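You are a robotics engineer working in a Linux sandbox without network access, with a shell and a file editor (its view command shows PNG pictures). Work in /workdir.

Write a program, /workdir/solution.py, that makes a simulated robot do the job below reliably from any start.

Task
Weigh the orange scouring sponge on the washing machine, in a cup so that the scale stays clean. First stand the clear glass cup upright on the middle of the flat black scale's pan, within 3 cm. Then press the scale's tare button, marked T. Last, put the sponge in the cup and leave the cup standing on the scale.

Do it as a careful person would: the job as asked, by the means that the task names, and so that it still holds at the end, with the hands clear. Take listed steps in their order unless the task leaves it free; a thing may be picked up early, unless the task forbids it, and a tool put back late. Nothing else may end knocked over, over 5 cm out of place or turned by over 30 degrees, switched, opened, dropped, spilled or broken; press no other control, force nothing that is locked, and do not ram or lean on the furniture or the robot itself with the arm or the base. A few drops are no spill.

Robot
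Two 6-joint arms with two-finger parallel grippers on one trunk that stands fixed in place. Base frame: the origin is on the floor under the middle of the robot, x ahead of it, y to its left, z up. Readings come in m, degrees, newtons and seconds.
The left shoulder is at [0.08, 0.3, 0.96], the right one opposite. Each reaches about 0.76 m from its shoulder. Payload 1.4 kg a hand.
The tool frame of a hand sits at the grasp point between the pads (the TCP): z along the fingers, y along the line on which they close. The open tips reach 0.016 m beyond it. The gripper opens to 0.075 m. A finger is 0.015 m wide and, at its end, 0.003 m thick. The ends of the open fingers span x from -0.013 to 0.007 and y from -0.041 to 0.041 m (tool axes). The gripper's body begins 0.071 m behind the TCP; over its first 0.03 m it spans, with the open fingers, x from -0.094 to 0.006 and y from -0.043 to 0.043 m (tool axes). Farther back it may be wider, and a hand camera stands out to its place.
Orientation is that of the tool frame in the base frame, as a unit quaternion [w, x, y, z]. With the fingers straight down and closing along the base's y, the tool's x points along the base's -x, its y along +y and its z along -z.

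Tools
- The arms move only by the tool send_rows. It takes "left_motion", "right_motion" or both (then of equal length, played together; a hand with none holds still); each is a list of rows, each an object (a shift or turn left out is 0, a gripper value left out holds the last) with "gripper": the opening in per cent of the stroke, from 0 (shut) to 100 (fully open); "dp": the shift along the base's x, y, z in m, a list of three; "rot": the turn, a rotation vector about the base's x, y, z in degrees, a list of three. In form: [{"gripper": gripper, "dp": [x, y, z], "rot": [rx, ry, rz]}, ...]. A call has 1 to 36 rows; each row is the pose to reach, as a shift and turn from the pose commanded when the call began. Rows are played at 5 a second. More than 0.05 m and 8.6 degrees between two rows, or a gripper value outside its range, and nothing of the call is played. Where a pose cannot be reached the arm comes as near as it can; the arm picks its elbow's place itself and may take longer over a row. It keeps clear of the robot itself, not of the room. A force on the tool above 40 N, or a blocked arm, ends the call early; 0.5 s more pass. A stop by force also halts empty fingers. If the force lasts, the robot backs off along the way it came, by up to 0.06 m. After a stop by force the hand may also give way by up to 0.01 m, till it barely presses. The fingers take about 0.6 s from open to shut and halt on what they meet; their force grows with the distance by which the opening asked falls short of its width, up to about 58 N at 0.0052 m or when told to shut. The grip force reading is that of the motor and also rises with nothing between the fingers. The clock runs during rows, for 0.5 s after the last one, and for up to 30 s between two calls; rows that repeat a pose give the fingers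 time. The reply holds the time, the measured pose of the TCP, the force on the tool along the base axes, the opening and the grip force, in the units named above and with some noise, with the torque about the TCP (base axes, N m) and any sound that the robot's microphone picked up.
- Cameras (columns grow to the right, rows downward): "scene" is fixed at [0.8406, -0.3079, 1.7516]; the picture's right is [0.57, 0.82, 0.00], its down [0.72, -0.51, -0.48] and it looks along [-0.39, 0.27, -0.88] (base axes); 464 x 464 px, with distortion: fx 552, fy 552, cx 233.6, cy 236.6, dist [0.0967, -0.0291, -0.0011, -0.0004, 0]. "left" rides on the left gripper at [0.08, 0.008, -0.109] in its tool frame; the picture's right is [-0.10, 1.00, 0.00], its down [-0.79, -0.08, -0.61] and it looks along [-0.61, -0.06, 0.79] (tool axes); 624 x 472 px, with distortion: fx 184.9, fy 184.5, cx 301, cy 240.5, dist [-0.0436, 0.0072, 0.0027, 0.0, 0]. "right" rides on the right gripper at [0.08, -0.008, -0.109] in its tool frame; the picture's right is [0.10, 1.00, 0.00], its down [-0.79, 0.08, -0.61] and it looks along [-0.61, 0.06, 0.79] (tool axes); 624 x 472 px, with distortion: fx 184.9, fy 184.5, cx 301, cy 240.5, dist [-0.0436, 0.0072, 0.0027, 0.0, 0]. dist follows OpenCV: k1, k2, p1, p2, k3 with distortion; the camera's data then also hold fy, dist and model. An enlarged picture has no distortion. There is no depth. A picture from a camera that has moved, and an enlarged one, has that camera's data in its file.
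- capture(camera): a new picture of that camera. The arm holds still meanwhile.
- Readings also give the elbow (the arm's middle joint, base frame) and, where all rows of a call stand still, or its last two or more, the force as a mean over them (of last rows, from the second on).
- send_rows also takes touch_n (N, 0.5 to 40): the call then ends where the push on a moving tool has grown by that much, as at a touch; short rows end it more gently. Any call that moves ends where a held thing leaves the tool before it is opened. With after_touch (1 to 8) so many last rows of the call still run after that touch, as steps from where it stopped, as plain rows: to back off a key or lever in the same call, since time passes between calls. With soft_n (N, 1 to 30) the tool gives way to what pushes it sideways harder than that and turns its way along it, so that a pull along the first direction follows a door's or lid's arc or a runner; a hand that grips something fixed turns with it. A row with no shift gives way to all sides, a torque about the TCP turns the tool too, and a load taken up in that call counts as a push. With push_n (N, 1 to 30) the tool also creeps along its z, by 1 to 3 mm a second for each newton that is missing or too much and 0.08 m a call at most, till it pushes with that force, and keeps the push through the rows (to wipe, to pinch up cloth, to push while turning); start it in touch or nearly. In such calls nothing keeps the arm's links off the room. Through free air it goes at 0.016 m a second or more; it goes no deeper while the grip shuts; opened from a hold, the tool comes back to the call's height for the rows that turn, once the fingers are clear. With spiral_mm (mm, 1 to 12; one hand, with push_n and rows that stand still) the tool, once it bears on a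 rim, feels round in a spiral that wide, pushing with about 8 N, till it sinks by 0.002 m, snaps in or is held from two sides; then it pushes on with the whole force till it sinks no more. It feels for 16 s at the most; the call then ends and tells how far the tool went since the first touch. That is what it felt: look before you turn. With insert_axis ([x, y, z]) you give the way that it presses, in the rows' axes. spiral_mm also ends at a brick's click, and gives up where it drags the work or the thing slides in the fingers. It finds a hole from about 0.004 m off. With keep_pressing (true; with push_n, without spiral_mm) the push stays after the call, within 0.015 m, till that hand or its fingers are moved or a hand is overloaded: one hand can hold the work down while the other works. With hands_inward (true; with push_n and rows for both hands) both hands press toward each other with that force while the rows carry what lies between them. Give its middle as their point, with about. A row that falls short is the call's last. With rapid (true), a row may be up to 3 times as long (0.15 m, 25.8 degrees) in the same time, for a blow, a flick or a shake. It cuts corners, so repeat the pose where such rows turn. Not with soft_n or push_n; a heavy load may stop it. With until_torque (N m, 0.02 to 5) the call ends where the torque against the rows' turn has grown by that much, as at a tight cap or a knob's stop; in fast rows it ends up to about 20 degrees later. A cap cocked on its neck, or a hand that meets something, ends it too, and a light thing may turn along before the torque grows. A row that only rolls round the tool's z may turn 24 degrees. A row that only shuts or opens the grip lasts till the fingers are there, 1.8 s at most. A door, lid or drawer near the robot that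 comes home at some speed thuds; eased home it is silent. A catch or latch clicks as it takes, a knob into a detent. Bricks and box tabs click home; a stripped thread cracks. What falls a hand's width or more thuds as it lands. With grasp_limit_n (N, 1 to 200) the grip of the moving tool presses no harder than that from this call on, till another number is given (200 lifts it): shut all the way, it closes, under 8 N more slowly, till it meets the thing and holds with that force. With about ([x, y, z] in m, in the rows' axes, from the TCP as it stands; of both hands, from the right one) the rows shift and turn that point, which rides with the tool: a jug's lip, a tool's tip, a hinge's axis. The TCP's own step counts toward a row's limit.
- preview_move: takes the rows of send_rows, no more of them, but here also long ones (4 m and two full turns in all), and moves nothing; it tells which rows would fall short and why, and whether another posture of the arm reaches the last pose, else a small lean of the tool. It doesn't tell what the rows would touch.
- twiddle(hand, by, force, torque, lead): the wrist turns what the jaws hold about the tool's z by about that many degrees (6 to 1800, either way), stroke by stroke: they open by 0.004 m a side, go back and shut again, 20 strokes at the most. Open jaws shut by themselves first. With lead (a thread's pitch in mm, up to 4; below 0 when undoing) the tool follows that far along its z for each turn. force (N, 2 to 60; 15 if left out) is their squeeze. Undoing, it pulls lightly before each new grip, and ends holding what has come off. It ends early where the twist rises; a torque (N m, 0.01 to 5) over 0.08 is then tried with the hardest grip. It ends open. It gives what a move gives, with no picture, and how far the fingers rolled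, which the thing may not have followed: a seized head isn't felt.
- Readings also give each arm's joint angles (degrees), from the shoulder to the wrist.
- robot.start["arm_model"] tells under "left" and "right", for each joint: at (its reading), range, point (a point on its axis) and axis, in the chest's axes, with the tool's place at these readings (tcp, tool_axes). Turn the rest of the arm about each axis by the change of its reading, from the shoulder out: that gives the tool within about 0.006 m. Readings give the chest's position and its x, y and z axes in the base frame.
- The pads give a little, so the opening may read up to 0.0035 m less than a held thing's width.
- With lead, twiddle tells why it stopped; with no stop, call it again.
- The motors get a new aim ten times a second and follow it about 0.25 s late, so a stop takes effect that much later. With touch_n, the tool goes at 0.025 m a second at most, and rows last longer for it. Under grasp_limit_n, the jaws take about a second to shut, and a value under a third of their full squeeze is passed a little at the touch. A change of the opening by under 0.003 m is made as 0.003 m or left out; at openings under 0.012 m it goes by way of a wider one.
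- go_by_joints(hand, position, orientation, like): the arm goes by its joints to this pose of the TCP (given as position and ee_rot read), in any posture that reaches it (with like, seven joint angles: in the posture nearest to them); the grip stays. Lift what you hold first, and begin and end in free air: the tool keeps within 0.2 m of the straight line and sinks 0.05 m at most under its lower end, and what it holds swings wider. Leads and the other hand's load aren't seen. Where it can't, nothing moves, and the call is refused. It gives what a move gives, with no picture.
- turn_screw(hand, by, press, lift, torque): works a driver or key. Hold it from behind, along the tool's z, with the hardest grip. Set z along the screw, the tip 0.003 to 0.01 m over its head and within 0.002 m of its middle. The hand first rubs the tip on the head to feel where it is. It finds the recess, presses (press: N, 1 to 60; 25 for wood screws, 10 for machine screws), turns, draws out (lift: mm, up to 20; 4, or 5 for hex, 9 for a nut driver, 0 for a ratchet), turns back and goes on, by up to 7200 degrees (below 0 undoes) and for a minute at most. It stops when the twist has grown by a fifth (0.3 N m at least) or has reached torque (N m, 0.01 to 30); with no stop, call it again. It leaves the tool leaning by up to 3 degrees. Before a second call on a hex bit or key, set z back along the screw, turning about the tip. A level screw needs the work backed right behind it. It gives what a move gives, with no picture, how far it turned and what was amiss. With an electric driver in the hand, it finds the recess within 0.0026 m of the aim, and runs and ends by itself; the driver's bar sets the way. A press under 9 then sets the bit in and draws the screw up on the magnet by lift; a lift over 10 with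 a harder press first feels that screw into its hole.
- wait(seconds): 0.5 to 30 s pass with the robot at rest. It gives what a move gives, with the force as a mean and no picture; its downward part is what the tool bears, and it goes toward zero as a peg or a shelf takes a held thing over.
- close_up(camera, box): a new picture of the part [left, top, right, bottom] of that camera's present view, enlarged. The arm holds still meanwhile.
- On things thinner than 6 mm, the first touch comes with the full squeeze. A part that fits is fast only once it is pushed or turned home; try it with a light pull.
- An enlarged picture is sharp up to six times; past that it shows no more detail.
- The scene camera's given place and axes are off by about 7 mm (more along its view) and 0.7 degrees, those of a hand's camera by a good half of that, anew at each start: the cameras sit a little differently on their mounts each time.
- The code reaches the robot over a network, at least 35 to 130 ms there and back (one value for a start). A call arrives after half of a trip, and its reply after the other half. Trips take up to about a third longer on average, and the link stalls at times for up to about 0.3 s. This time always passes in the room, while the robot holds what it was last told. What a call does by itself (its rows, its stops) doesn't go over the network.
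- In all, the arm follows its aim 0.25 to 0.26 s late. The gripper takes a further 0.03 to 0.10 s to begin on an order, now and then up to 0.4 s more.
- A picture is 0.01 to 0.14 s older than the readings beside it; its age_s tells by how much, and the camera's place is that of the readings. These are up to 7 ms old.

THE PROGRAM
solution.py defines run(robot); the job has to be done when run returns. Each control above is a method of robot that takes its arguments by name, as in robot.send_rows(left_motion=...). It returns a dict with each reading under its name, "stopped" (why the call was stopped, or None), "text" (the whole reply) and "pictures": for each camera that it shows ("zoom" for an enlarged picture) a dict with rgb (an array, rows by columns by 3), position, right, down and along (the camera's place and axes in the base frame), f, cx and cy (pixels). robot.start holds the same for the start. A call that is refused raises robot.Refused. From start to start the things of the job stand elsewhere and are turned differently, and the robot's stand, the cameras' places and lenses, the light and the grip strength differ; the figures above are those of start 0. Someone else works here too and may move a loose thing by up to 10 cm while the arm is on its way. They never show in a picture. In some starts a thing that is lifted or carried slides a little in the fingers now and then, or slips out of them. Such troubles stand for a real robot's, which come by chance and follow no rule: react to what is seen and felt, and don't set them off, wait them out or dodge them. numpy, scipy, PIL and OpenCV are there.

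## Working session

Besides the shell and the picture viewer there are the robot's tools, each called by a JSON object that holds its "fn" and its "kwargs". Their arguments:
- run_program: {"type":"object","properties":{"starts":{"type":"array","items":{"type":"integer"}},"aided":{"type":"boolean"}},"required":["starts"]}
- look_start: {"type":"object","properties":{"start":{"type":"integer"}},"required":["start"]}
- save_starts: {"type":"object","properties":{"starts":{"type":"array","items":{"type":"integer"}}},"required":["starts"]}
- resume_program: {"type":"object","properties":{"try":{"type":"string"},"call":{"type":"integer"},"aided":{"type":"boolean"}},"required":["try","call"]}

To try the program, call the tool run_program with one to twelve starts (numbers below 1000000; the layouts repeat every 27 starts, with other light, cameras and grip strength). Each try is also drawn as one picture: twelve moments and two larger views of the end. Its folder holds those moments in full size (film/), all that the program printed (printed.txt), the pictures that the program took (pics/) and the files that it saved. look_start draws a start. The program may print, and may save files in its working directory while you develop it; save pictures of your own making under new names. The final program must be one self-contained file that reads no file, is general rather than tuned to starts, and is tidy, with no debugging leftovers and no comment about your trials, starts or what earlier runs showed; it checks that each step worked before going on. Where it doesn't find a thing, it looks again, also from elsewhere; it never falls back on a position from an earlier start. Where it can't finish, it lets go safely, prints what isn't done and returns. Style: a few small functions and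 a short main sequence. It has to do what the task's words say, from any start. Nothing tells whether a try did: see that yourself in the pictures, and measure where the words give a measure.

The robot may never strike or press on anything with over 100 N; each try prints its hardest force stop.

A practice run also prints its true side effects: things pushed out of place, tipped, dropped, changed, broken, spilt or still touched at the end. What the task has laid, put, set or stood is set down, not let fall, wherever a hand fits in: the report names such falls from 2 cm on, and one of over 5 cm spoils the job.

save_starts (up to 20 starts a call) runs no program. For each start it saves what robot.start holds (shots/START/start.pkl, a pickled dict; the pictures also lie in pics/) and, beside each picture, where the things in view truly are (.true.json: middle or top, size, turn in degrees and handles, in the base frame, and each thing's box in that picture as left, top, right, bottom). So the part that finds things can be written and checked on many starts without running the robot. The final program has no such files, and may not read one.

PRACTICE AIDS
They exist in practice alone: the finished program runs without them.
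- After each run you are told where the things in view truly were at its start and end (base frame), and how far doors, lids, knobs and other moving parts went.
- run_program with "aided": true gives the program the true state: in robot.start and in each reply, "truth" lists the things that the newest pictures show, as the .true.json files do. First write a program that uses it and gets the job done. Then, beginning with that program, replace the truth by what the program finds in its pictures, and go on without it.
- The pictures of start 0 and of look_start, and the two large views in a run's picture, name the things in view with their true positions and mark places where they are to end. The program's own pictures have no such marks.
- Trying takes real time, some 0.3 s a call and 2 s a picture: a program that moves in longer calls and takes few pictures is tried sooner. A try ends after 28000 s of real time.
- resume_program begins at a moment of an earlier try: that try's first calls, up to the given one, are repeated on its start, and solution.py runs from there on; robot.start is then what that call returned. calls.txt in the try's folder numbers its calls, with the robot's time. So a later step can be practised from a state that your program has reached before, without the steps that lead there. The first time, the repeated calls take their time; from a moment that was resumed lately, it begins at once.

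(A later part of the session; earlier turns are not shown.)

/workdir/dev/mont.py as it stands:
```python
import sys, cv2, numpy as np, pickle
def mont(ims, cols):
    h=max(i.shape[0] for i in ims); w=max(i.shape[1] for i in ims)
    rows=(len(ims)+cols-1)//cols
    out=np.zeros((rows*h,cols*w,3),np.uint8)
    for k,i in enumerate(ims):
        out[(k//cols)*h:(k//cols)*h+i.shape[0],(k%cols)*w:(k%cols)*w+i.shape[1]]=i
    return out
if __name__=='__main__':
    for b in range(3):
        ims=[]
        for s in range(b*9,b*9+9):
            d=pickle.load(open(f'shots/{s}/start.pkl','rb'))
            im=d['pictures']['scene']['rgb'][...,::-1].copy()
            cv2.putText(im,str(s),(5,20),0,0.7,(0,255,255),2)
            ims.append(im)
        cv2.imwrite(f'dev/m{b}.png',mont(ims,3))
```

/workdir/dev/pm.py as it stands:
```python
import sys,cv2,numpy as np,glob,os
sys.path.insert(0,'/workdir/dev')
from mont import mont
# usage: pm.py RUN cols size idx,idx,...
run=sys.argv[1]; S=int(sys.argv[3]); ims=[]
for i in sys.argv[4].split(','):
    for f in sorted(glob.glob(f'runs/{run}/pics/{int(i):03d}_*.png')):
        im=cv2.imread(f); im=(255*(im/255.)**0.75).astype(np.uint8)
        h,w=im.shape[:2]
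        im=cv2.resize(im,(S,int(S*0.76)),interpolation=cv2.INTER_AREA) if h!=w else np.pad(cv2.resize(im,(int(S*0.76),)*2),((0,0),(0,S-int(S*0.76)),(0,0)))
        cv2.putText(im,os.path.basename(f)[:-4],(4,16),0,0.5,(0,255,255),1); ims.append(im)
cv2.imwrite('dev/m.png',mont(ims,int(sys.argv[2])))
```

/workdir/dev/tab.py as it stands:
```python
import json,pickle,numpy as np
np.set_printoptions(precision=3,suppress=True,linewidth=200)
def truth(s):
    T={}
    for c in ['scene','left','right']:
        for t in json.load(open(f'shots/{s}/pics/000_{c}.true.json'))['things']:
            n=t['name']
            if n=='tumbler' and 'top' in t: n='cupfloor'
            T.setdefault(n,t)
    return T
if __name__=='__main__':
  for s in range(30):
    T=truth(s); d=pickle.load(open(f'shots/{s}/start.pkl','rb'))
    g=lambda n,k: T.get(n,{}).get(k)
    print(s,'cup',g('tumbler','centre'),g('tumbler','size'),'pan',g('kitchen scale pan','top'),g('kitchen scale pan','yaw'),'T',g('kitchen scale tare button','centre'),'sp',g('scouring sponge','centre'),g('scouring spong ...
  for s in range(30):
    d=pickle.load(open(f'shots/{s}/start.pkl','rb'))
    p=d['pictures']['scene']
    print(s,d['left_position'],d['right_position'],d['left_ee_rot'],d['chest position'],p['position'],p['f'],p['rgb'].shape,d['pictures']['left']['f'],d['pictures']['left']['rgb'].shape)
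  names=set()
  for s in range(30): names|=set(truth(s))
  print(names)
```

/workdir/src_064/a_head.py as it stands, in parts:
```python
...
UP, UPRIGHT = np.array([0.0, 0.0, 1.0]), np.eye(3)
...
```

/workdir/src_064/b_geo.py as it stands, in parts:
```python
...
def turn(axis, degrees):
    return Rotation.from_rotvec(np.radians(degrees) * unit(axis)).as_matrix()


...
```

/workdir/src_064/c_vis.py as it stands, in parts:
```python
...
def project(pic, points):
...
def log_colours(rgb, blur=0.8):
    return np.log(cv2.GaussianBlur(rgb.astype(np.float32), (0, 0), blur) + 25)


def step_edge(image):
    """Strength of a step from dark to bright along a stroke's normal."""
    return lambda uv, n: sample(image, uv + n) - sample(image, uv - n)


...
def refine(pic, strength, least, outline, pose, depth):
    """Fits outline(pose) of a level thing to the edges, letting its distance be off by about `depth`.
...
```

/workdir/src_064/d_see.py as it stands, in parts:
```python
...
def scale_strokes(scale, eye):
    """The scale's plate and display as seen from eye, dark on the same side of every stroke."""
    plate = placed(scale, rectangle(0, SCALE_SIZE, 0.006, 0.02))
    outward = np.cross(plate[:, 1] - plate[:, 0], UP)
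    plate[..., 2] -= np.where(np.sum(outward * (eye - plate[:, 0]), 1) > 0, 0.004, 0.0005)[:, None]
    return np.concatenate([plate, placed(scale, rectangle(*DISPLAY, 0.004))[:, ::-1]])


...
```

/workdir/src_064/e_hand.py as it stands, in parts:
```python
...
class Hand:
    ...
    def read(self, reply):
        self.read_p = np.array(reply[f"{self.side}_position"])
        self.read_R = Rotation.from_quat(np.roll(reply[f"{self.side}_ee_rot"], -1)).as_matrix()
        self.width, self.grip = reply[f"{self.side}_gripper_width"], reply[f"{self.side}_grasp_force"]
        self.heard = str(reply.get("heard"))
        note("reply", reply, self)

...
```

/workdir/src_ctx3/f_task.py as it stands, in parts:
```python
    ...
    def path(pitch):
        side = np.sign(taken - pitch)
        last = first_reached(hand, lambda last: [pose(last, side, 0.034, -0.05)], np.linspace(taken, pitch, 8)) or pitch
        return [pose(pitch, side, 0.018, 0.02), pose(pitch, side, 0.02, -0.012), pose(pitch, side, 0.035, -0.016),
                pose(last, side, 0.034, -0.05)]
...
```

```bash
cd /workdir && python3 dev/sum.py 065; cat runs/064_start314/pics/021_zoom.json; cat dev/env2.py; cat runs/064_start314/printed.txt; grep -n "note(" src/*.py | head -50
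```

```text
start314 cups c.43 c.44 drag c.43 c.44 drag c.44 c.44 drag c.44 c.47 drag c.42 c.44 drag c.47 c.47 drag c.43 c.43 c.43 c.44 c.43 c.45 c.45 drag [left71] drag2 drag c.47 rim64w5 carry c.38 [click] press fill0.0/0.0 [left20] [left20] [left18] sgrip [left19] i(2,2,14) fill0.2/0.13 t(3,0,12) [left18] t(18,-3,32) t(3,-2,23) t(2,-1,-12) fill0.35/0.0
start321 cups rim60w9 carry c.29 rim35w6 carry [click] press fill0.0/0.0 sgrip i(3,0,12) fill0.2/0.13 t(3,0,12) [left19] t(15,-3,28) t(1,-1,18) t(1,-1,-13) fill0.34/0.0
{"position": [0.5789, -0.0733, 0.9574], "right": [-0.4685, 0.8733, -0.1339], "down": [-0.2178, 0.0327, 0.9755], "along": [0.8562, 0.4861, 0.1749], "f": 303.8, "cx": 275.6, "cy": 430.0, "age_s": 0.019}import sys,pickle,json,glob,time
sys.path.insert(0,'/workdir/dev')
from mont import mont
from tab import truth
for f in sorted(glob.glob('/workdir/src/[a-f]_*.py')): exec(open(f).read())
NOTES=[]
def note(tag,pic,cam,place=None,*vals): NOTES.append((tag,place,np.round(vals,2)))
def shot(s): return pickle.load(open(f'/workdir/shots/{s}/start.pkl','rb'))
def log(run):
    L=pickle.load(open(f'/workdir/runs/{run}/log.pkl','rb'))
    for l in L:
        if l['pic']['rgb'].ndim<3: l['pic']['rgb']=cv2.imdecode(l['pic']['rgb'],1)
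    return L
class Fixed:
    def __init__(s,pic): s.pic=pic
    def look(s,points=None): return s.pic
def tscale(T): sc=T['kitchen scale']; return np.r_[sc['centre'][:2],.868],turn(UP,sc['yaw']+90)
def tfoot(T): return np.array(T['tumbler']['centre'])-[0,0,.046]
def draw(pic,lines,sc=1,im=None,col=(0,255,0)):
    if im is None: im=cv2.resize((255*(pic['rgb'][...,::-1]/255.)**0.75).astype(np.uint8),None,fx=sc,fy=sc,interpolation=cv2.INTER_CUBIC)
    for e in np.clip((project(pic,lines)+0.5)*sc-0.5,-3000,3000): cv2.line(im,tuple(np.round(e[0]*16).astype(int)),tuple(np.round((e[0]*0.5+e[1]*0.5)*16).astype(int)),col,1,cv2.LINE_AA,4)
    return im
Not done: stand the glass on the scale, press tare, put the sponge in the glass (the glass does not stand on the middle of the pan).
src/d_see.py:28:    note("scale", pic, camera, pose[0], score, share)
src/d_see.py:69:    note("cup", pic, camera, place, score, len(lines))
src/d_see.py:84:    note("cups", pic, camera, None, *sorted([g[0] for g in guesses])[::-1][:3])
src/d_see.py:103:    note("leans", pic, camera, None, *[v for g in sorted(guesses, key=lambda g: -g[0])[:3] for v in (g[0], np.degrees(np.arccos(g[2][2, 2])))])
src/d_see.py:131:    note("sponge", pic, camera, pose[0] + nearer, score, share)
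src/d_see.py:147:    note("fill", pic, camera, None, np.sum(sponge & glass) / glass.sum(), np.sum(sponge & ~glass) / glass.sum())
src/e_hand.py:74:        note("reply", reply, self)
src/e_hand.py:156:        note("mount", pic, self, None, share, *(1000 * self.R.T @ x))
src/e_hand.py:178:        note("locate", pic, self, None, share, len(lines), *(1000 * x[:3]), *np.degrees(x[3:]))
src/f_task.py:142:    note("drag", None, hand, hand.p, np.degrees(np.arccos(-hand.R[2, 2])), 1000 * hand.width, 1000 * hand.p[2], 1000 * apart(hand.p, hand.chain.base), 1000 * hand.shift[2])
src/f_task.py:168:            note("stuck", None, hand, hand.p)
src/f_task.py:194:        note("drag2", None, hand, cup)
src/f_task.py:221:            note("stroke", None, hand, cup, 1000 * hand.stretch(cup))
src/f_task.py:247:        note("nudge", None, hand, pose(pitch, -0.022)[0], pitch, 1000 * way)
src/f_task.py:249:        note("nudge", hand.look(), hand, pose(pitch, way)[0], pitch)
src/f_task.py:264:    note("rim", None, hand, grip[0], pitch)
src/f_task.py:270:        note("lift", None, hand, lift[0])
src/f_task.py:273:        note("carry", None, hand, np.r_[p[:2], lift[0][2]])
src/f_task.py:282:        note("down", None, hand, p)
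src/f_task.py:285:        note("down", None, hand, p)
src/f_task.py:335:        note("press", None, hand, pose(pitch, 0)[0], pitch)
src/f_task.py:373:    note("sentry", None, hand, pose(pitch, 1)[0], pitch)
src/f_task.py:375:    note("sdown", hand.look(block(top, 0.05, 0.04)), hand, pose(pitch)[0], pitch, radial - along)
src/f_task.py:379:    note("sgrip", None, hand, pose(pitch)[0])
src/f_task.py:381:    note("slift", hand.look(block(hand.p - 0.02 * UP, 0.05, 0.05)), hand, None)
src/f_task.py:409:    note("held", None, hand, p, taken, pitch)
src/f_task.py:411:    note("held", None, hand, pose(pitch, 0.036)[0])
src/f_task.py:413:    note("into", hand.look(block(cup + CUP_HEIGHT * UP, 0.06, 0.06)), hand, pose(pitch, -0.008)[0])
src/f_task.py:434:    note("turn", None, hand, grip(pitch)[0], pitch, by)
src/f_task.py:437:    note("turn", None, hand, turned(17, 0.008)[0])
src/f_task.py:439:    note("turn", None, hand, turned(by, 0.006)[0])
src/f_task.py:441:    note("turn", hand.look(block(cup + CUP_HEIGHT * UP, 0.06, 0.06)), hand, turned(by, 0.044)[0])
src/f_task.py:456:        note("poke", hand.look(block(cup + CUP_HEIGHT * UP, 0.06, 0.06)), hand, pose(-0.006)[0])
src/note.py:18:def note(tag, pic, cam, place=None, *vals):
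```

```bash
cd /workdir; cat runs/065_start314/notes.txt | head -70; python3 - <<'E'
import glob,re,numpy as np
rows=[]
for f in sorted(glob.glob('/workdir/runs/0[3-6]*_start*/notes.txt')):
    for l in open(f):
        w=l.split()
        if w and w[0]=='cup' and w[1]=='H' and 'err' in w:
            e=np.array(w[w.index('err')+1].split(','),float)
            rows.append((f.split('/')[-2],float(w[2]),np.linalg.norm(e[:2]),w[-1]))
s=np.array([r[1] for r in rows]);e=np.array([r[2] for r in rows])
print(len(s))
for lo in np.arange(.2,.7,.03):
    m=(s>=lo)&(s<lo+.03); print(round(lo,2),m.sum(),(e[m]<25).sum(),(e[m]>40).sum())
print([r for r in rows if r[2]>40 and r[1]>.33])
E
```

```text
scale S 0.54 0.87 at 602,-140,868
mount H 0.99 0.79 0.75 -1.9
locate H 0.77 162.0 -11.66 7.26 -2.56 -1.06 -0.46 2.63
cups S 0.54 0.41 0.29
cup S 0.62 152.0 at 773,7,856 err 14,-13,6 tilt 0
locate H 0.97 73.0 -1.73 0.92 3.05 -0.02 -0.13 -0.35
cup H 0.53 152.0 at 778,16,853 err 19,-4,3 tilt 0
cup H 0.43 152.0 at 775,15,856 err 16,-5,6 tilt 0
cup H 0.44 152.0 at 774,17,856 err 15,-3,6 tilt 0
drag H 59.26 72.0 973.57 694.07 -0.4 off 0,0,0 w 72 g 0.1 F [-4. -2. -1.] L 51
locate H 0.99 70.0 -0.17 0.26 -0.66 -0.09 -0.09 -0.12
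cup H 0.51 152.0 at 777,15,855 err 18,-5,5 tilt 0
cup H 0.43 152.0 at 777,17,856 err 18,-3,6 tilt 0
cup H 0.44 152.0 at 774,16,857 err 15,-4,7 tilt 0
drag H 60.01 72.0 983.68 694.78 0.37 off 0,0,0 w 72 g 0.0 F [-3. -2. -1.] L 66
locate H 1.0 62.0 -0.01 0.59 -0.17 -0.01 -0.03 -0.05
cup H 0.5 152.0 at 771,11,856 err 12,-9,6 tilt 0
cup H 0.44 152.0 at 776,15,857 err 17,-5,7 tilt 0
cup H 0.44 152.0 at 776,16,856 err 17,-4,6 tilt 0
drag H 60.18 71.1 978.92 694.68 0.6 off 0,0,0 w 71 g 0.1 F [3. 0. 1.] L 66
locate H 1.0 58.0 -0.32 0.15 -0.24 -0.06 -0.03 0.04
cup H 0.51 152.0 at 775,15,854 err 16,-5,4 tilt 0
cup H 0.44 152.0 at 774,14,859 err 15,-6,9 tilt 0
cup H 0.47 152.0 at 777,14,857 err 18,-6,7 tilt 0
drag H 57.79 71.1 967.19 693.83 0.85 off 0,0,0 w 71 g 0.0 F [2. 1. 1.] L 15
locate H 0.96 75.0 0.11 0.04 0.62 0.09 0.01 0.04
cup H 0.52 152.0 at 777,16,854 err 18,-4,4 tilt 0
cup H 0.42 152.0 at 776,16,852 err 17,-4,2 tilt 0
cup H 0.44 152.0 at 772,13,856 err 13,-7,6 tilt 0
drag H 59.22 72.0 977.52 694.89 0.31 off 0,0,0 w 72 g 0.1 F [4. 2. 1.] L 15
locate H 0.99 70.0 0.0 0.48 -0.22 -0.02 0.05 0.07
cup H 0.5 152.0 at 776,14,854 err 17,-6,4 tilt 0
cup H 0.47 152.0 at 777,14,856 err 18,-6,6 tilt 0
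cup H 0.47 152.0 at 777,15,856 err 18,-5,6 tilt 0
drag H 57.71 71.1 965.01 691.96 0.41 off 0,0,0 w 71 g 0.2 F [3. 1. 1.] L -4
locate H 0.97 71.0 0.82 -0.88 0.07 -0.01 0.08 -0.0
cup H 0.51 152.0 at 777,16,854 err 18,-4,4 tilt 0
cup H 0.43 152.0 at 775,15,857 err 16,-5,7 tilt 0
cup H 0.48 152.0 at 774,16,856 err 15,-4,6 tilt 0
cup H 0.43 152.0 at 778,14,855 err 19,-6,5 tilt 0
cup H 0.43 152.0 at 777,16,855 err 18,-4,5 tilt 0
cup H 0.44 152.0 at 775,13,855 err 16,-7,5 tilt 0
cup H 0.43 152.0 at 772,13,855 err 13,-7,5 tilt 0
cup H 0.45 152.0 at 780,17,852 err 21,-3,2 tilt 0
cup H 0.45 152.0 at 781,15,853 err 22,-5,3 tilt 0
drag H 73.5 74.9 931.32 758.51 -4.19 off 0,0,0 w 75 g 5.1 F [ 0. -1.  1.] L -17
   ! 166.7 stopped in row 21 (right hand): the held thing left the tool; the comm None w 71
drag2 H off -87,-40,76 w 71 g 52.4 F [-2. -0. -1.] L -17
drag H 68.04 72.0 915.96 670.24 -4.19 off 0,0,0 w 72 g 0.0 F [-2.  0. -1.] L -17
locate H 1.0 64.0 3.29 3.22 -4.84 -0.02 -0.06 0.04
cup H 0.54 152.0 at 712,-16,857 err 11,-10,7 tilt 0
cup H 0.47 152.0 at 715,-11,856 err 14,-5,6 tilt 0
cup H 0.5 152.0 at 715,-10,856 err 14,-4,6 tilt 0
rim H 64.0 off 4,1,11 w 5 g 53.8 F [6. 3. 2.] L 56
lift H off -6,-3,-3 w 5 g 52.3 F [-8. -3. -5.] L 349
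carry H off 1,0,4 w 4 g 47.1 F [-4. -1. -5.] L 325
locate H 0.73 66.0 -1.99 -5.81 5.21 -0.04 -0.04 -0.21
cup H 0.38 152.0 at 630,-146,887 err 14,-8,1 tilt 2
down H off 1,0,3 w 4 g 46.2 F [-7. -1. -4.] L 325
down H off 1,0,1 w 4 g 46.4 F [5. 0. 1.] L 0
locate H 0.73 146.0 -0.3 -1.86 -4.57 0.51 0.14 0.55
cup H 0.58 152.0 at 614,-153,871 err 14,-7,3 tilt 0
locate H 0.69 162.0 0.46 -0.8 2.13 0.23 0.25 -0.02
   ! 234.7 None click w 0
press H 30.0 off 0,0,-1 w 0 g 18.5 F [-4. -2.  2.] L 21
locate H 0.73 143.0 -0.48 0.08 -2.66 -0.38 -0.2 -0.04
cup H 0.56 152.0 at 614,-153,872 err 14,-7,4 tilt 0
fill H 0.0 0.0 | sp -128,-74,-76 top -46 cup 600,-146,914 0
sponge S 1.68 0.93 at 513,-258,909 err 13,-3,-7
sponge H 1.79 0.99 at 518,-262,911 err 18,-7,-5
3727
0.2 89 15 72
0.23 100 25 69
0.26 95 48 37
0.29 23 13 10
0.32 29 18 7
0.35 25 14 8
0.38 72 59 5
0.41 236 223 2
0.44 384 369 3
0.47 211 201 2
0.5 354 335 11
0.53 517 490 10
0.56 350 328 7
0.59 334 318 9
0.62 415 385 8
0.65 264 249 7
0.68 106 101 1
[('032_start0', 0.37, np.float64(84.75848040166836), '0'), ('032_start0', 0.39, np.float64(80.99382692526635), '0'), ('034_start26', 0.35, np.float64(262.4061737078608), '16'), ('034_start26', 0.35, np.float64(259.88651369395836), '16'), ('034_start26', 0.53, np.float64(346.0), '16'), ('034_start26', 0.34, np.float64(301.9569505740843), '16'), ('034_start26', 0.36, np.float64(422.8001892147164), '16'), ('034_start26', 0.35, np.float64(375.1812895121504), '16'), ('035_start9', 0.55, np.float64(51.35172830587107), '0'), ('035_start9', 0.57, np.float64(48.373546489791295), '0'), ('035_start9', 0.61, np.float64(44.77722635447622), '0'), ('035_start9', 0.65, np.float64(45.31004303683677), '0'), ('044_start44', 0.55, np.float64(43.46262762420146), '0'), ('044_start44', 0.5, np.float64(49.24428900898052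), '0'), ('044_start44', 0.5, np.float64(48.02082881417188), '0'), ('044_start44', 0.4, np.float64(44.28317965096906), '0'), ('044_start44', 0.42, np.float64(43.86342439892262), '0'), ('044_start44', 0.49, np.float64(44.27188724235731), '0'), ('044_start44', 0.45, np.float64(41.78516483155236), '0'), ('044_start44', 0.47, np.float64(45.880278987817846), '0'), ('044_start44', 0.45, np.float64(43.46262762420146), '0'), ('044_start44', 0.61, np.float64(43.9089968002003), '0'), ('044_start44', 0.62, np.float64(41.340053217188775), '0'), ('044_start44', 0.51, np.float64(45.27692569068709), '0'), ('044_start44', 0.51, np.float64(46.647615158762406), '0'), ('044_start44', 0.38, np.float64(41.88078318274385), '0'), ('044_start44', 0.63, np.float64(43.04648650006177), '0'), ('044_start44', 0.49, np.float64(46.87216658103186), '0'), ('044_start44', 0.53, np.float64(46.87216658103186), '0'), ('044_start44', 0.4, np.float64(41.677331968349414), '0'), ('044_start44', 0.41, np.float64(43.04648650006177), '0'), ('044_start44', 0.51, np.float64(41.677331968349414), '0'), ('044_start44', 0.52, np.float64(41.677331968349414), '0'), ('044_start44', 0.5, np.float64(43.04648650006177), '0'), ('044_start44', 0.51, np.float64(43.04648650006177), '0'), ('044_start44', 0.66, np.float64(44.10215414239989), '0'), ('044_start44', 0.6, np.float64(48.010415536631214), '0'), ('044_start44', 0.59, np.float64(48.41487374764082), '0'), ('044_start44', 0.36, np.float64(52.392747589718944), '5'), ('044_start44', 0.63, np.float64(50.11985634456667), '0'), ('044_start44', 0.61, np.float64(49.39635614091387), '0'), ('044_start44', 0.58, np.float64(53.33854141237835), '0'), ('044_start44', 0.54, np.float64(53.85164807134504), '0'), ('044_start44', 0.54, np.float64(49.24428900898052), '0'), ('044_start44', 0.53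, np.float64(51.62363799656123), '0'), ('044_start44', 0.54, np.float64(51.62363799656123), '0'), ('044_start44', 0.61, np.float64(51.478150704935004), '0'), ('044_start45', 0.66, np.float64(40.01249804748511), '0'), ('044_start45', 0.52, np.float64(44.14748010928823), '0'), ('044_start45', 0.45, np.float64(43.32435804486894), '0'), ('044_start45', 0.47, np.float64(41.048751503547585), '0'), ('044_start45', 0.68, np.float64(41.048751503547585), '0'), ('044_start45', 0.53, np.float64(40.01249804748511), '0'), ('044_start45', 0.52, np.float64(40.01249804748511), '0'), ('044_start54', 0.57, np.float64(45.31004303683677), '0'), ('044_start54', 0.54, np.float64(43.382023926967726), '0'), ('050_start12', 0.35, np.float64(123.0447073221762), '18'), ('051_start225', 0.35, np.float64(55.90169943749474), '0'), ('051_start225', 0.52, np.float64(62.93647591023825), '0'), ('051_start225', 0.6, np.float64(57.723478758647246), '0'), ('051_start225', 0.63, np.float64(57.723478758647246), '0'), ('051_start225', 0.66, np.float64(63.812224534175265), '0'), ('051_start225', 0.64, np.float64(57.982756057296896), '0'), ('051_start225', 0.62, np.float64(56.60388679233962), '0'), ('051_start225', 0.58, np.float64(59.90826320300064), '3'), ('051_start225', 0.66, np.float64(63.812224534175265), '0'), ('051_start225', 0.66, np.float64(61.29437168288782), '0'), ('051_start225', 0.64, np.float64(62.12889826803627), '0'), ('051_start225', 0.64, np.float64(62.96824596572466), '0'), ('051_start225', 0.59, np.float64(61.29437168288782), '0'), ('051_start225', 0.6, np.float64(51.86520991955976), '0'), ('051_start225', 0.59, np.float64(51.31276644267), '0'), ('051_start225', 0.66, np.float64(61.05735008989499), '0'), ('061_start91', 0.42, np.float64(124947.733540869), '164')]
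```

```bash
cd /workdir && ls runs/064_start321/pics | grep png | tr '\n' ' '; ls runs/064_start321/film
```

```text
000_left.png 000_right.png 000_scene.png 003_scene.png 004_scene.png 005_left.png 007_zoom.png 008_right.png 010_scene.png 011_zoom.png 012_zoom.png 014_right.png 016_zoom.png 019_zoom.png 022_right.png 023_zoom.png 024_zoom.png 025_zoom.png 030_zoom.png 031_zoom.png 037_zoom.png 038_zoom.png 041_zoom.png 042_zoom.png 045_zoom.png 046_zoom.png 073_right.png 074_zoom.png 075_zoom.png 076_zoom.png 082_zoom.png 083_zoom.png 086_zoom.png 087_zoom.png 089_zoom.png 090_zoom.png 096_zoom.png 097_zoom.png 123_right.png 124_zoom.png 129_zoom.png 130_zoom.png 135_zoom.png 136_zoom.png 138_zoom.png 139_zoom.png 145_zoom.png 146_zoom.png 167_right.png 168_zoom.png 175_zoom.png 176_zoom.png 180_zoom.png 181_zoom.png 187_zoom.png 188_zoom.png 190_zoom.png 191_zoom.png 215_right.png 216_zoom.png 217_zoom.png 218_zoom.png 219_zoom.png 226_zoom.png 227_zoom.png 232_zoom.png 233_zoom.png 239_zoom.png 240_zoom.png 245_zoom.png 246_zoom.png 269_right.png 270_zoom.png 276_zoom.png 277_zoom.png 283_zoom.png 284_zoom.png 289_zoom.png 290_zoom.png 295_zoom.png 296_zoom.png 320_right.png 321_zoom.png 327_zoom.png 328_zoom.png 333_zoom.png 334_zoom.png 340_zoom.png 341_zoom.png 346_zoom.png 347_zoom.png 370_right.png 371_zoom.png 373_scene.png 374_zoom.png 376_zoom.png 383_zoom.png 397_zoom.png 410_zoom.png 423_zoom.png 436_zoom.png 452_right.png 453_zoom.png 457_zoom.png 458_zoom.png 463_zoom.png 464_zoom.png 469_zoom.png 470_zoom.png 476_zoom.png 477_zoom.png 493_right.png 494_zoom.png 495_zoom.png 496_zoom.png 503_zoom.png 504_zoom.png 512_right.png 513_zoom.png 519_zoom.png 520_zoom.png 523_zoom.png 524_zoom.png 529_zoom.png 530_zoom.png 534_zoom.png 535_zoom.png 559_right.png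 560_zoom.png 565_zoom.png 566_zoom.png 571_right.png 572_zoom.png 580_right.png 581_zoom.png 585_right.png 593_right.png 594_zoom.png 595_zoom.png 597_scene.png 598_zoom.png 600_zoom.png 605_zoom.png 614_zoom.png 615_zoom.png 621_right.png 622_zoom.png 623_zoom.png 630_zoom.png 631_zoom.png 641_right.png 642_zoom.png 643_zoom.png 00_0s.png
01_22s.png
02_70s.png
03_108s.png
04_153s.png
05_216s.png
06_334s.png
07_462s.png
08_555s.png
09_652s.png
10_803s.png
11_917s.png
```

```bash
cd /workdir && python3 dev/pm.py 064_start321 4 440 10,14,16,19,22,25,73,215,370,373,452,493,512,559,571,597
```

```text
(no output)
```

View /workdir/dev/m.png

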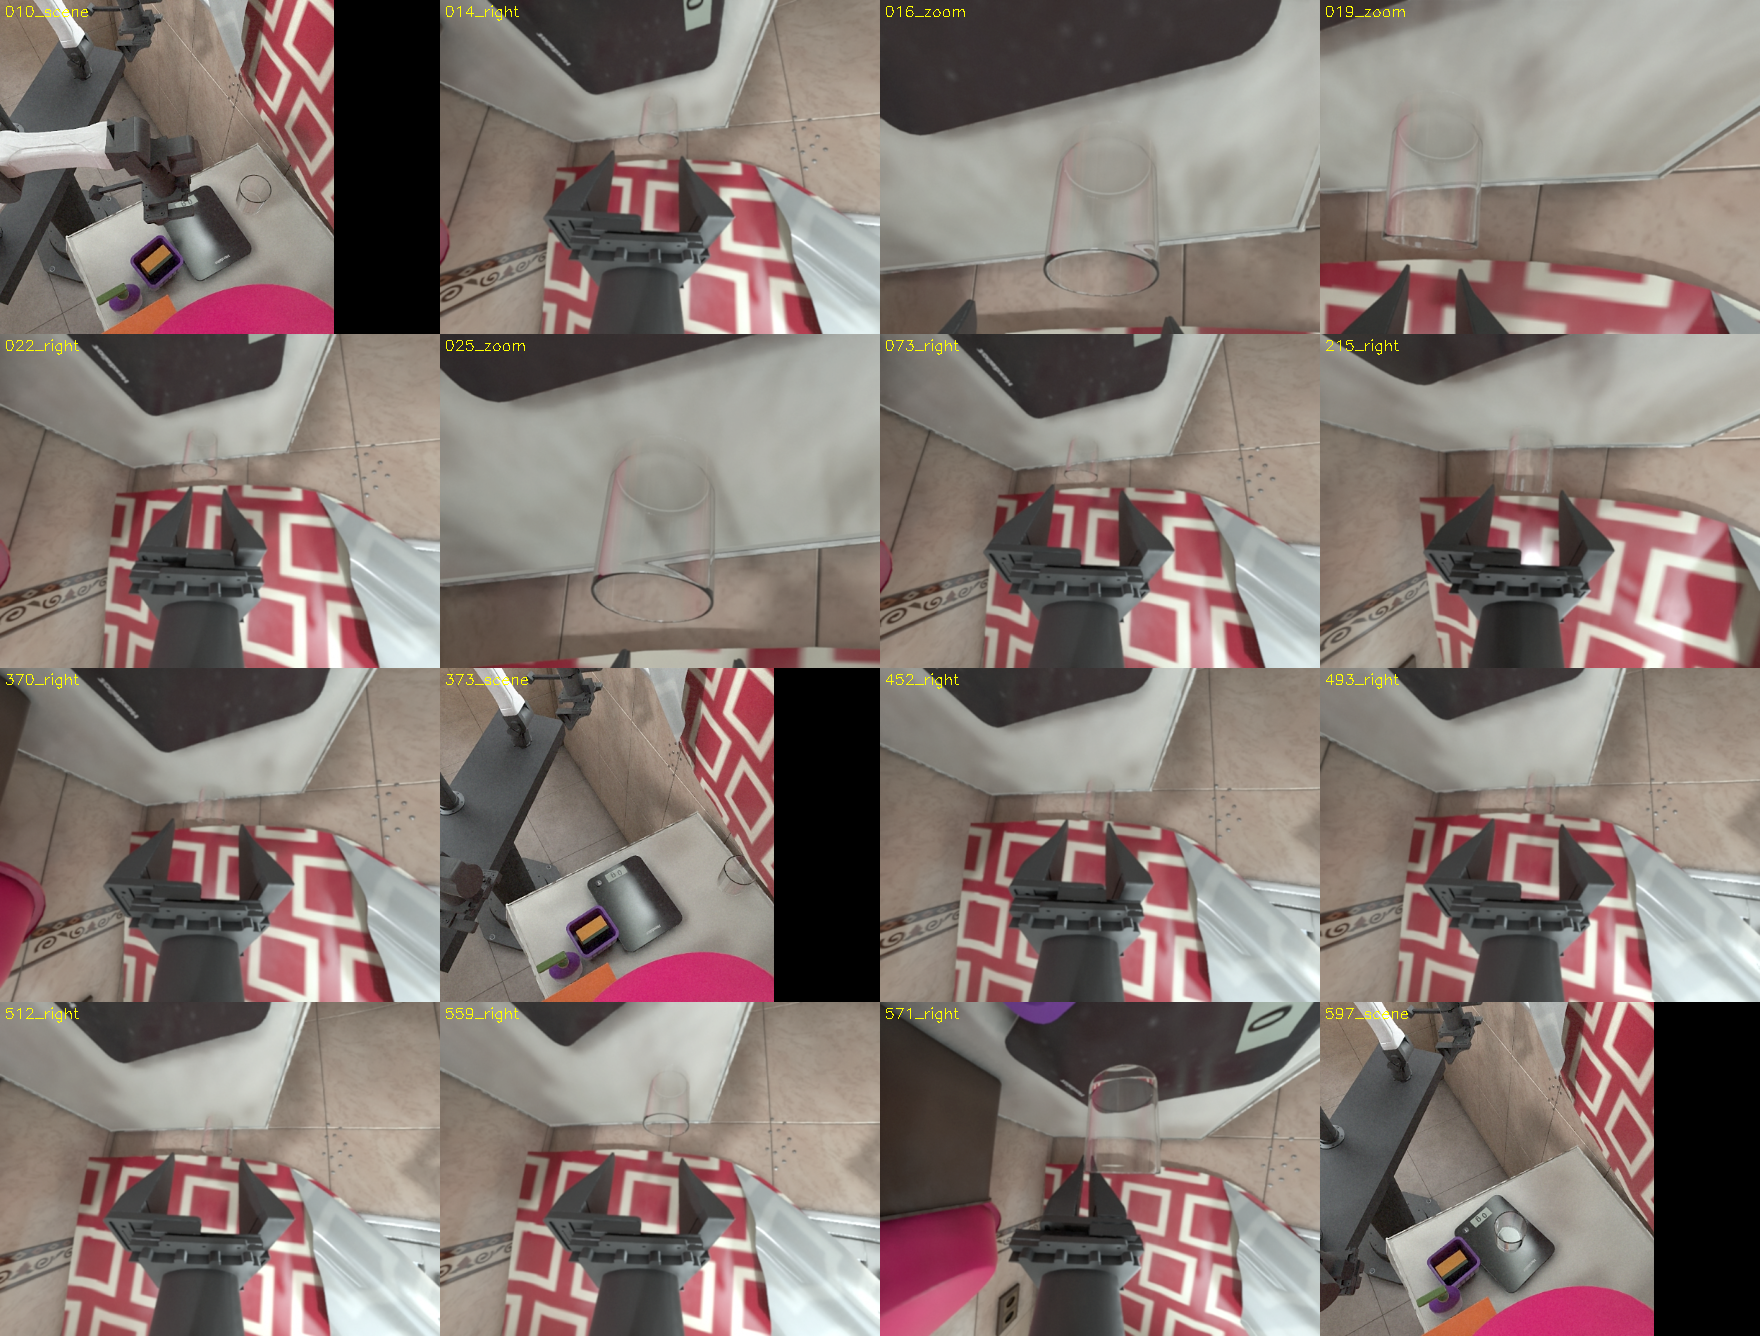

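```bash
cd /workdir && cat > dev/t40.py <<'E'
exec(open('/workdir/dev/env2.py').read())
import os
from PIL import Image
run=sys.argv[1]
def load(f):
    j=json.load(open(f[:-4]+'.json')); pic={k:(np.array(v) if isinstance(v,list) else v) for k,v in j.items()}
    pic['rgb']=np.array(Image.open(f).convert('RGB')); return pic
fs=sorted(glob.glob(f'/workdir/runs/{run}/pics/*.png'))
base={}
for f in fs:
    n=os.path.basename(f)[:-4]; pic=load(f)
    if 'right' in n:
        if 'dist' in pic: base=pic
        pic={**base,**pic}
        # scale pose by local fit
        best=(0,None)
        image=log_colours(pic['rgb']).mean(2)
        for dx in (-.04,0,.04):
          for dy in (-.04,0,.04):
            for yaw in (-60,-45,-30):
                pose=(np.array([.587+dx,-.134+dy,.868]),turn(UP,yaw))
                def outline(p): 
                    return scale_strokes(p,pic['position'])
                l0=scale_strokes(pose,pic['position']); uv=project(pic,l0.mean(1)); m=((uv>4)&(uv<np.array([620,468]))).all(1)
                if m.sum()<30: continue
                p,_,share=refine(pic,step_edge(image),.12,lambda p:outline(p)[m],pose,.01)
                if share>best[0]: best=(share,p,m.sum())
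        if best[1] is not None:
            p=best[1]; print(n,'cam',np.round(pic['position']*1000),'scale',np.round(p[0]*1000),round(np.degrees(np.arctan2(p[1][1,0],p[1][0,0]))),round(best[0],2),best[2])
E
timeout 550 python3 dev/t40.py 064_start321; cat runs/064_start321/pics/014_right.json
```

```text
000_right cam [ 226. -309.  993.] scale [ 592. -145.  868.] -46 0.44 162
008_right cam [ 375. -209. 1104.] scale [ 594. -136.  868.] -47 0.71 162
014_right cam [ 476. -130. 1044.] scale [ 596. -130.  868.] -46 0.86 73
022_right cam [ 479. -127. 1055.] scale [ 595. -128.  868.] -46 1.0 56
073_right cam [ 483. -131. 1052.] scale [ 597. -130.  868.] -46 0.98 57
123_right cam [ 480. -150. 1062.] scale [ 597. -130.  868.] -46 1.0 58
167_right cam [ 485. -147. 1057.] scale [ 596. -131.  868.] -46 1.0 58
215_right cam [ 595. -104.  936.] scale [627. -97. 868.] -47 0.09 45
269_right cam [ 482. -147. 1044.] scale [ 595. -130.  868.] -46 0.86 72
320_right cam [ 485. -144. 1033.] scale [ 596. -131.  868.] -46 0.97 61
370_right cam [ 480. -150. 1030.] scale [ 573. -145.  868.] -44 0.87 63
452_right cam [ 471. -105. 1033.] scale [ 558. -144.  868.] -44 0.9 42
493_right cam [ 466. -109. 1062.] scale [ 559. -147.  868.] -43 0.93 42
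512_right cam [ 468. -109. 1048.] scale [ 558. -148.  868.] -43 0.89 45
559_right cam [ 474. -106. 1053.] scale [ 549. -142.  868.] -44 0.18 40
571_right cam [ 441. -243.  977.] scale [ 558. -167.  868.] -31 0.58 83
580_right cam [ 411. -202. 1104.] scale [ 552. -170.  868.] -32 0.76 147
585_right cam [ 327. -214.  996.] scale [ 554. -172.  868.] -33 0.64 162
593_right cam [ 413. -220. 1101.] scale [ 552. -170.  868.] -31 0.73 153
621_right cam [ 415. -212. 1100.] scale [ 551. -171.  868.] -32 0.66 148
641_right cam [ 418. -214. 1091.] scale [ 552. -171.  868.] -31 0.67 146
{"position": [0.4759, -0.1302, 1.0441], "right": [-0.4203, 0.9063, -0.0447], "down": [0.1172, 0.1031, 0.9877], "along": [0.8998, 0.4099, -0.1495], "f": 184.9, "cx": 301.0, "cy": 240.5, "fy": 184.5, "dist": [-0.0436, 0.0072, 0.0027, 0.0, 0], "model": "radial", "age_s": 0.032}
```

```bash
cd /workdir; python3 dev/pm.py 064_start321 4 440 31,38,42,46,76,83,87,90,97,130,139,146,176,191,246,347; sed -n 24,75p runs/064_start321/calls.txt | tr '\n' ';'
```

```text
24 27.7 s send_rows;25 29.1 s send_rows;26 29.2 s close_up;27 30.0 s close_up;28 32.4 s send_rows;29 33.8 s send_rows;30 35.2 s send_rows;31 36.7 s send_rows;32 36.8 s close_up;33 37.3 s close_up;34 39.0 s send_rows;35 39.1 s close_up;36 39.5 s close_up;37 41.5 s send_rows;38 42.8 s send_rows;39 42.9 s close_up;40 43.2 s close_up;41 45.2 s send_rows;42 46.6 s send_rows;43 48.0 s send_rows;44 50.1 s send_rows;45 51.7 s send_rows;46 54.0 s send_rows;47 55.9 s send_rows;48 57.5 s send_rows;49 58.7 s send_rows;50 60.5 s send_rows;51 62.1 s send_rows;52 63.8 s send_rows;53 67.2 s send_rows;54 68.4 s send_rows;55 70.4 s send_rows;56 72.4 s send_rows;57 73.8 s send_rows;58 75.2 s send_rows;59 77.0 s send_rows;60 79.0 s send_rows;61 79.1 s capture;62 79.2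 s close_up;63 79.5 s close_up;64 80.0 s close_up;65 81.4 s send_rows;66 84.4 s send_rows;67 85.8 s send_rows;68 87.2 s send_rows;69 87.2 s close_up;70 88.0 s close_up;71 90.4 s send_rows;72 90.5 s close_up;73 90.9 s close_up;74 92.7 s send_rows;75 92.8 s close_up;
```

View /workdir/dev/m.png

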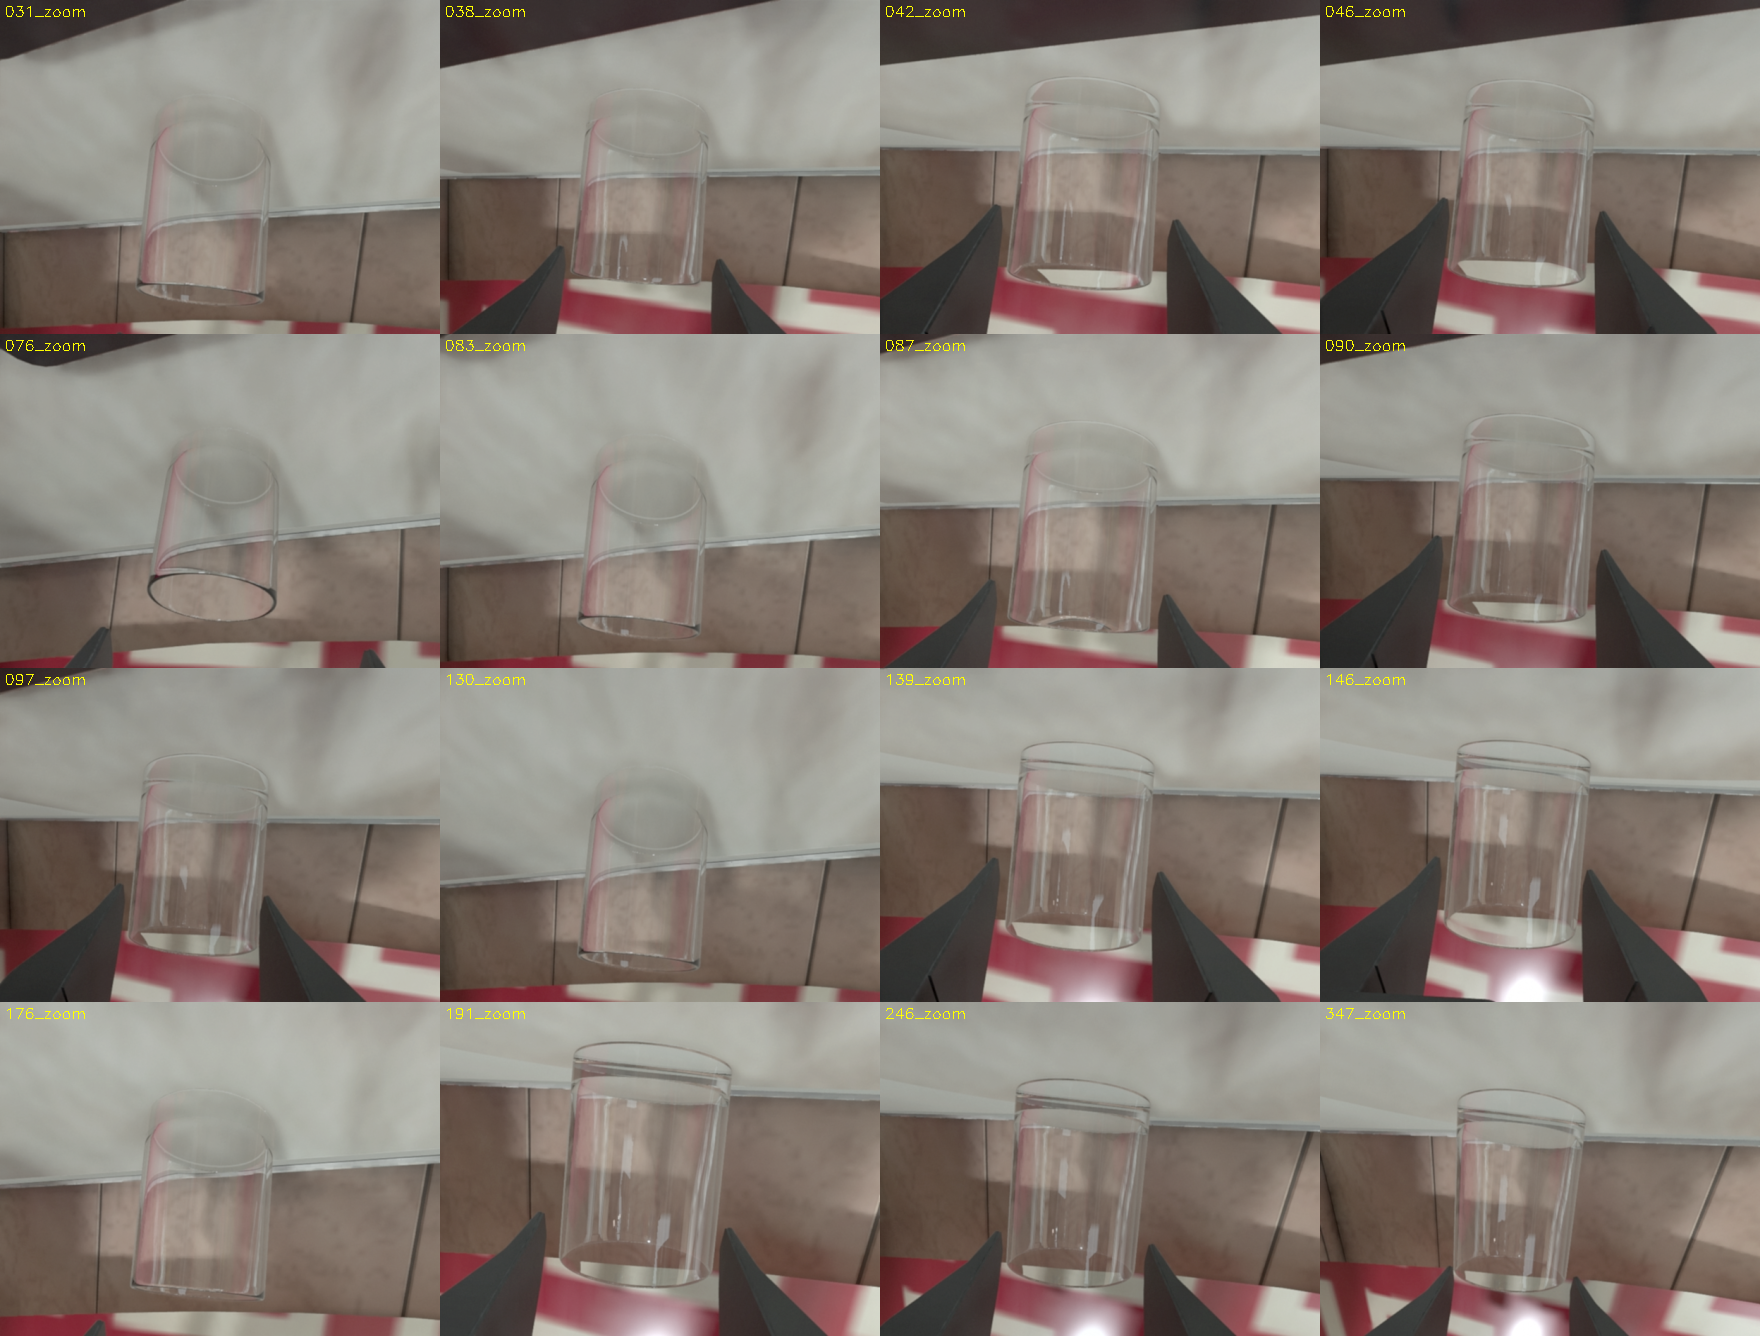

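```bash
cd /workdir && sed -n 1,24p runs/064_start321/calls.txt | tr '\n' ';'; sed -n 120,200p src/f_task.py
```

```text
1 2.4 s send_rows;2 4.8 s send_rows;3 4.8 s capture;4 4.9 s capture;5 5.8 s capture;6 9.8 s send_rows;7 9.9 s close_up;8 10.0 s capture;9 10.1 s capture;10 10.2 s close_up;11 12.3 s close_up;12 15.1 s send_rows;13 15.2 s capture;14 15.3 s close_up;15 17.1 s send_rows;16 19.3 s send_rows;17 19.4 s close_up;18 22.4 s send_rows;19 22.4 s capture;20 22.6 s close_up;21 22.9 s close_up;22 23.3 s close_up;23 25.0 s send_rows;24 27.7 s send_rows;        return False
    hand.shift += cup - seen
    return True


def flank_pose(hand, cup, back, up=0.0):
    """The open fingers that far short of the glass's middle, as low as the camera allows.

    The elbow stays all but straight and the hand closes in by tipping up, so that the arm keeps its posture."""
    heading = hand.bearing(cup)

    def pose(pitch):
        R = tool_axes(heading, pitch)
        height = np.clip(lowest(R) - 0.003, TOP + 0.07, TOP + CUP_HEIGHT - 0.003)
        return np.r_[cup[:2], height] + ahead(heading, -back, 0, up), R
    most = np.interp(back, [0.012, 0.022, 0.055], [77, 76.3, 63])
    return pose(first_reached(hand, lambda pitch: [pose(pitch)], np.arange(60, most, 0.1), 4) or most)


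def feel_flanks(hand):
    """Shuts the open fingers a little. True if they meet the glass at once."""
    hand.jaws(0.071, 5, grasp_limit_n=3)
    note("drag", None, hand, hand.p, np.degrees(np.arccos(-hand.R[2, 2])), 1000 * hand.width, 1000 * hand.p[2], 1000 * apart(hand.p, hand.chain.base), 1000 * hand.shift[2])
    return hand.grip > 2 and hand.width > 0.0723


def pinch_flanks(hand, cup):
    """Closes in till both fingertips meet the glass, which is a little wider than they open. True if they hold it."""
    hand.jaws(OPEN)
    for back, up, least, slack in ((0.07, 0.065, 0.47, 0.024), (0.055, 0.02, 0.4, 0.015),
                                   (0.042, 0, 0.37, 0.012), (0.033, 0, 0.37, 0.009)):
        hand.settle(*flank_pose(hand, cup, back, up), step=0.012, within=0.003)
        if not steer_by_cup(hand, cup, least, slack):
            return False
    hand.settle(*flank_pose(hand, cup, 0.031), step=0.004)
    for back in (0.022, 0.017, 0.012):
        hand.move(*flank_pose(hand, cup, back), step=0.002)
        if feel_flanks(hand):
            return True
        hand.jaws(OPEN)
    return False


def open_wide(hand):
    """Opens the fingers fully. The gripper may leave out so small a step; it then goes by way of a firmer grip."""
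    hand.jaws(OPEN)
    for force in (25, 40):
        if hand.grip > 2:
            note("stuck", None, hand, hand.p)
            hand.jaws(0.066, grasp_limit_n=force)
            hand.jaws(OPEN)


def leave_flanks(hand):
    """Backs out downward, since the tapered glass would hang in fingers that rose."""
    heading = hand.bearing(hand.p)
    for _ in range(3):
        open_wide(hand)
        hand.move(hand.p + ahead(heading, -0.016, 0, -0.011), turn(ahead(heading, 0, 1), 4.5) @ hand.R, step=0.005)
        if not feel_flanks(hand):
            break
    open_wide(hand)
    hand.move(hand.p + ahead(heading, -0.015), hand.R)
    hand.move(hand.p + ahead(heading, -0.015, 0, 0.05), hand.R)


def draw_nearer(hand, scale, cup):
    """Draws a glass that is too far for a grip on its rim toward the robot, clear of the scale."""
    if pinch_flanks(hand, cup):
        heading = hand.bearing(cup)
        way = first_reached(hand, lambda way: [rim_pose(hand, cup - ahead(heading, way), 55)], np.arange(0.03, 0.07, 0.005))
        pulls = [ahead(heading + side, -(way or 0.07)) for side in sorted(range(-75, 76, 5), key=abs)]
        pull = max(pulls, key=lambda pull: min(off_scale(scale, cup + pull), CUP_FOOT + 0.03))
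        hand.move(hand.p + pull + 0.002 * UP, hand.R, step=0.004)
        note("drag2", None, hand, cup)
        cup = cup + pull
    leave_flanks(hand)
    return cup


def stroke_nearer(hand, scale, cup):
```

{"fn": "resume_program", "kwargs": {"try": "064_start321", "call": 18, "aided": true}}

```text
start 321: the program crashed; ended at 22 s after 0 calls; force stops 0; side effects: none; picture: runs/066_start321/film.png
truly, at the start (base frame, m): tumbler middle [0.689, -0.019, 0.896], turned -133.0 degrees; kitchen scale pan top [0.6, -0.147, 0.868], turned -135.0 degrees; kitchen scale tare button middle [0.487, -0.112, 0.869], slid to -0.0 (shut 0.0, open 0.002); scouring sponge middle [0.5, -0.255, 0.884]; tumbler top [0.689, -0.019, 0.862], turned -133.0 degrees; hand soap bottle middle [0.461, -0.359, 0.922], turned -135.0 degrees; soap basket middle [0.5, -0.257, 0.88], turned -123.0 degrees; hand soap pump middle [0.448, -0.372, 1.025], slid to -0.0 (shut 0.0, open 0.013); washing powder box middle [0.527, -0.416, 0.956], turned -135.0 degrees; kitchen scale middle [0.587, -0.134, 0.859], turned -135.0 degrees; washing machine programme dial middle [0.463, -0.031, 0.768], turned to 0.0 degrees (shut 0.0, open 300.0); rag box middle [0.693, -0.46, 0.951], turned -135.0 degrees; detergent drawer middle [0.644, 0.068, 0.767], slid to -0.0 (shut 0.0, open 0.13)
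truly, at the end (base frame, m): tumbler middle [0.74, -0.04, 0.896], turned -134.0 degrees; kitchen scale pan top [0.6, -0.147, 0.868], turned -135.0 degrees; kitchen scale tare button middle [0.487, -0.112, 0.869], slid to -0.0 (shut 0.0, open 0.002); scouring sponge middle [0.5, -0.255, 0.884]; tumbler top [0.74, -0.04, 0.862], turned -134.0 degrees; kitchen scale middle [0.587, -0.134, 0.859], turned -135.0 degrees; soap basket middle [0.5, -0.257, 0.88], turned -123.0 degrees; washing machine programme dial middle [0.463, -0.031, 0.768], turned to 0.0 degrees (shut 0.0, open 300.0); detergent drawer middle [0.644, 0.068, 0.767], slid to -0.0 (shut 0.0, open 0.13); hand soap pump middle [0.448, -0.372, 1.025], slid to -0.0 (shut 0.0, open 0.013); hand soap bottle middle [0.461, -0.359, 0.922], turned -135.0 degrees; washing powder box middle [0.527, -0.416, 0.956], turned -135.0 degrees; rag box middle [0.693, -0.46, 0.951], turned -135.0 degrees; large basin middle [0.682, -0.451, 1.213], turned -135.0 degrees
truly, parts that move: kitchen scale tare button slides from 0 (shut) to 2 (open) mm: -0 at the start, -0 to -0 on the way, -0 at the end; hand soap pump slides from 0 (shut) to 13 (open) mm: -0 at the start, -0 to -0 on the way, -0 at the end; washing machine programme dial turns from 0 (shut) to 300 (open) degrees: 0 at the start, 0 to 0 on the way, 0 at the end; detergent drawer slides from 0 (shut) to 130 (open) mm: -0 at the start, -0 to -0 on the way, -0 at the end
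Traceback (most recent call last):
  File "solution.py", line 1116, in run
    try: _run(robot)
         ~~~~^^^^^^^
  File "solution.py", line 1058, in run
    hands = free_hands(robot)
  File "solution.py", line 609, in free_hands
    hands = [Hand(robot, side) for side in ("left", "right")]
             ~~~~^^^^^^^^^^^^^
  File "solution.py", line 431, in __init__
    self.lens = reframe(robot.start["pictures"][side], self.read_R.T, -self.read_R.T @ self.read_p)
                        ~~~~~~~~~~~~~~~~~~~~~~~^^^^^^
KeyError: 'left'
```

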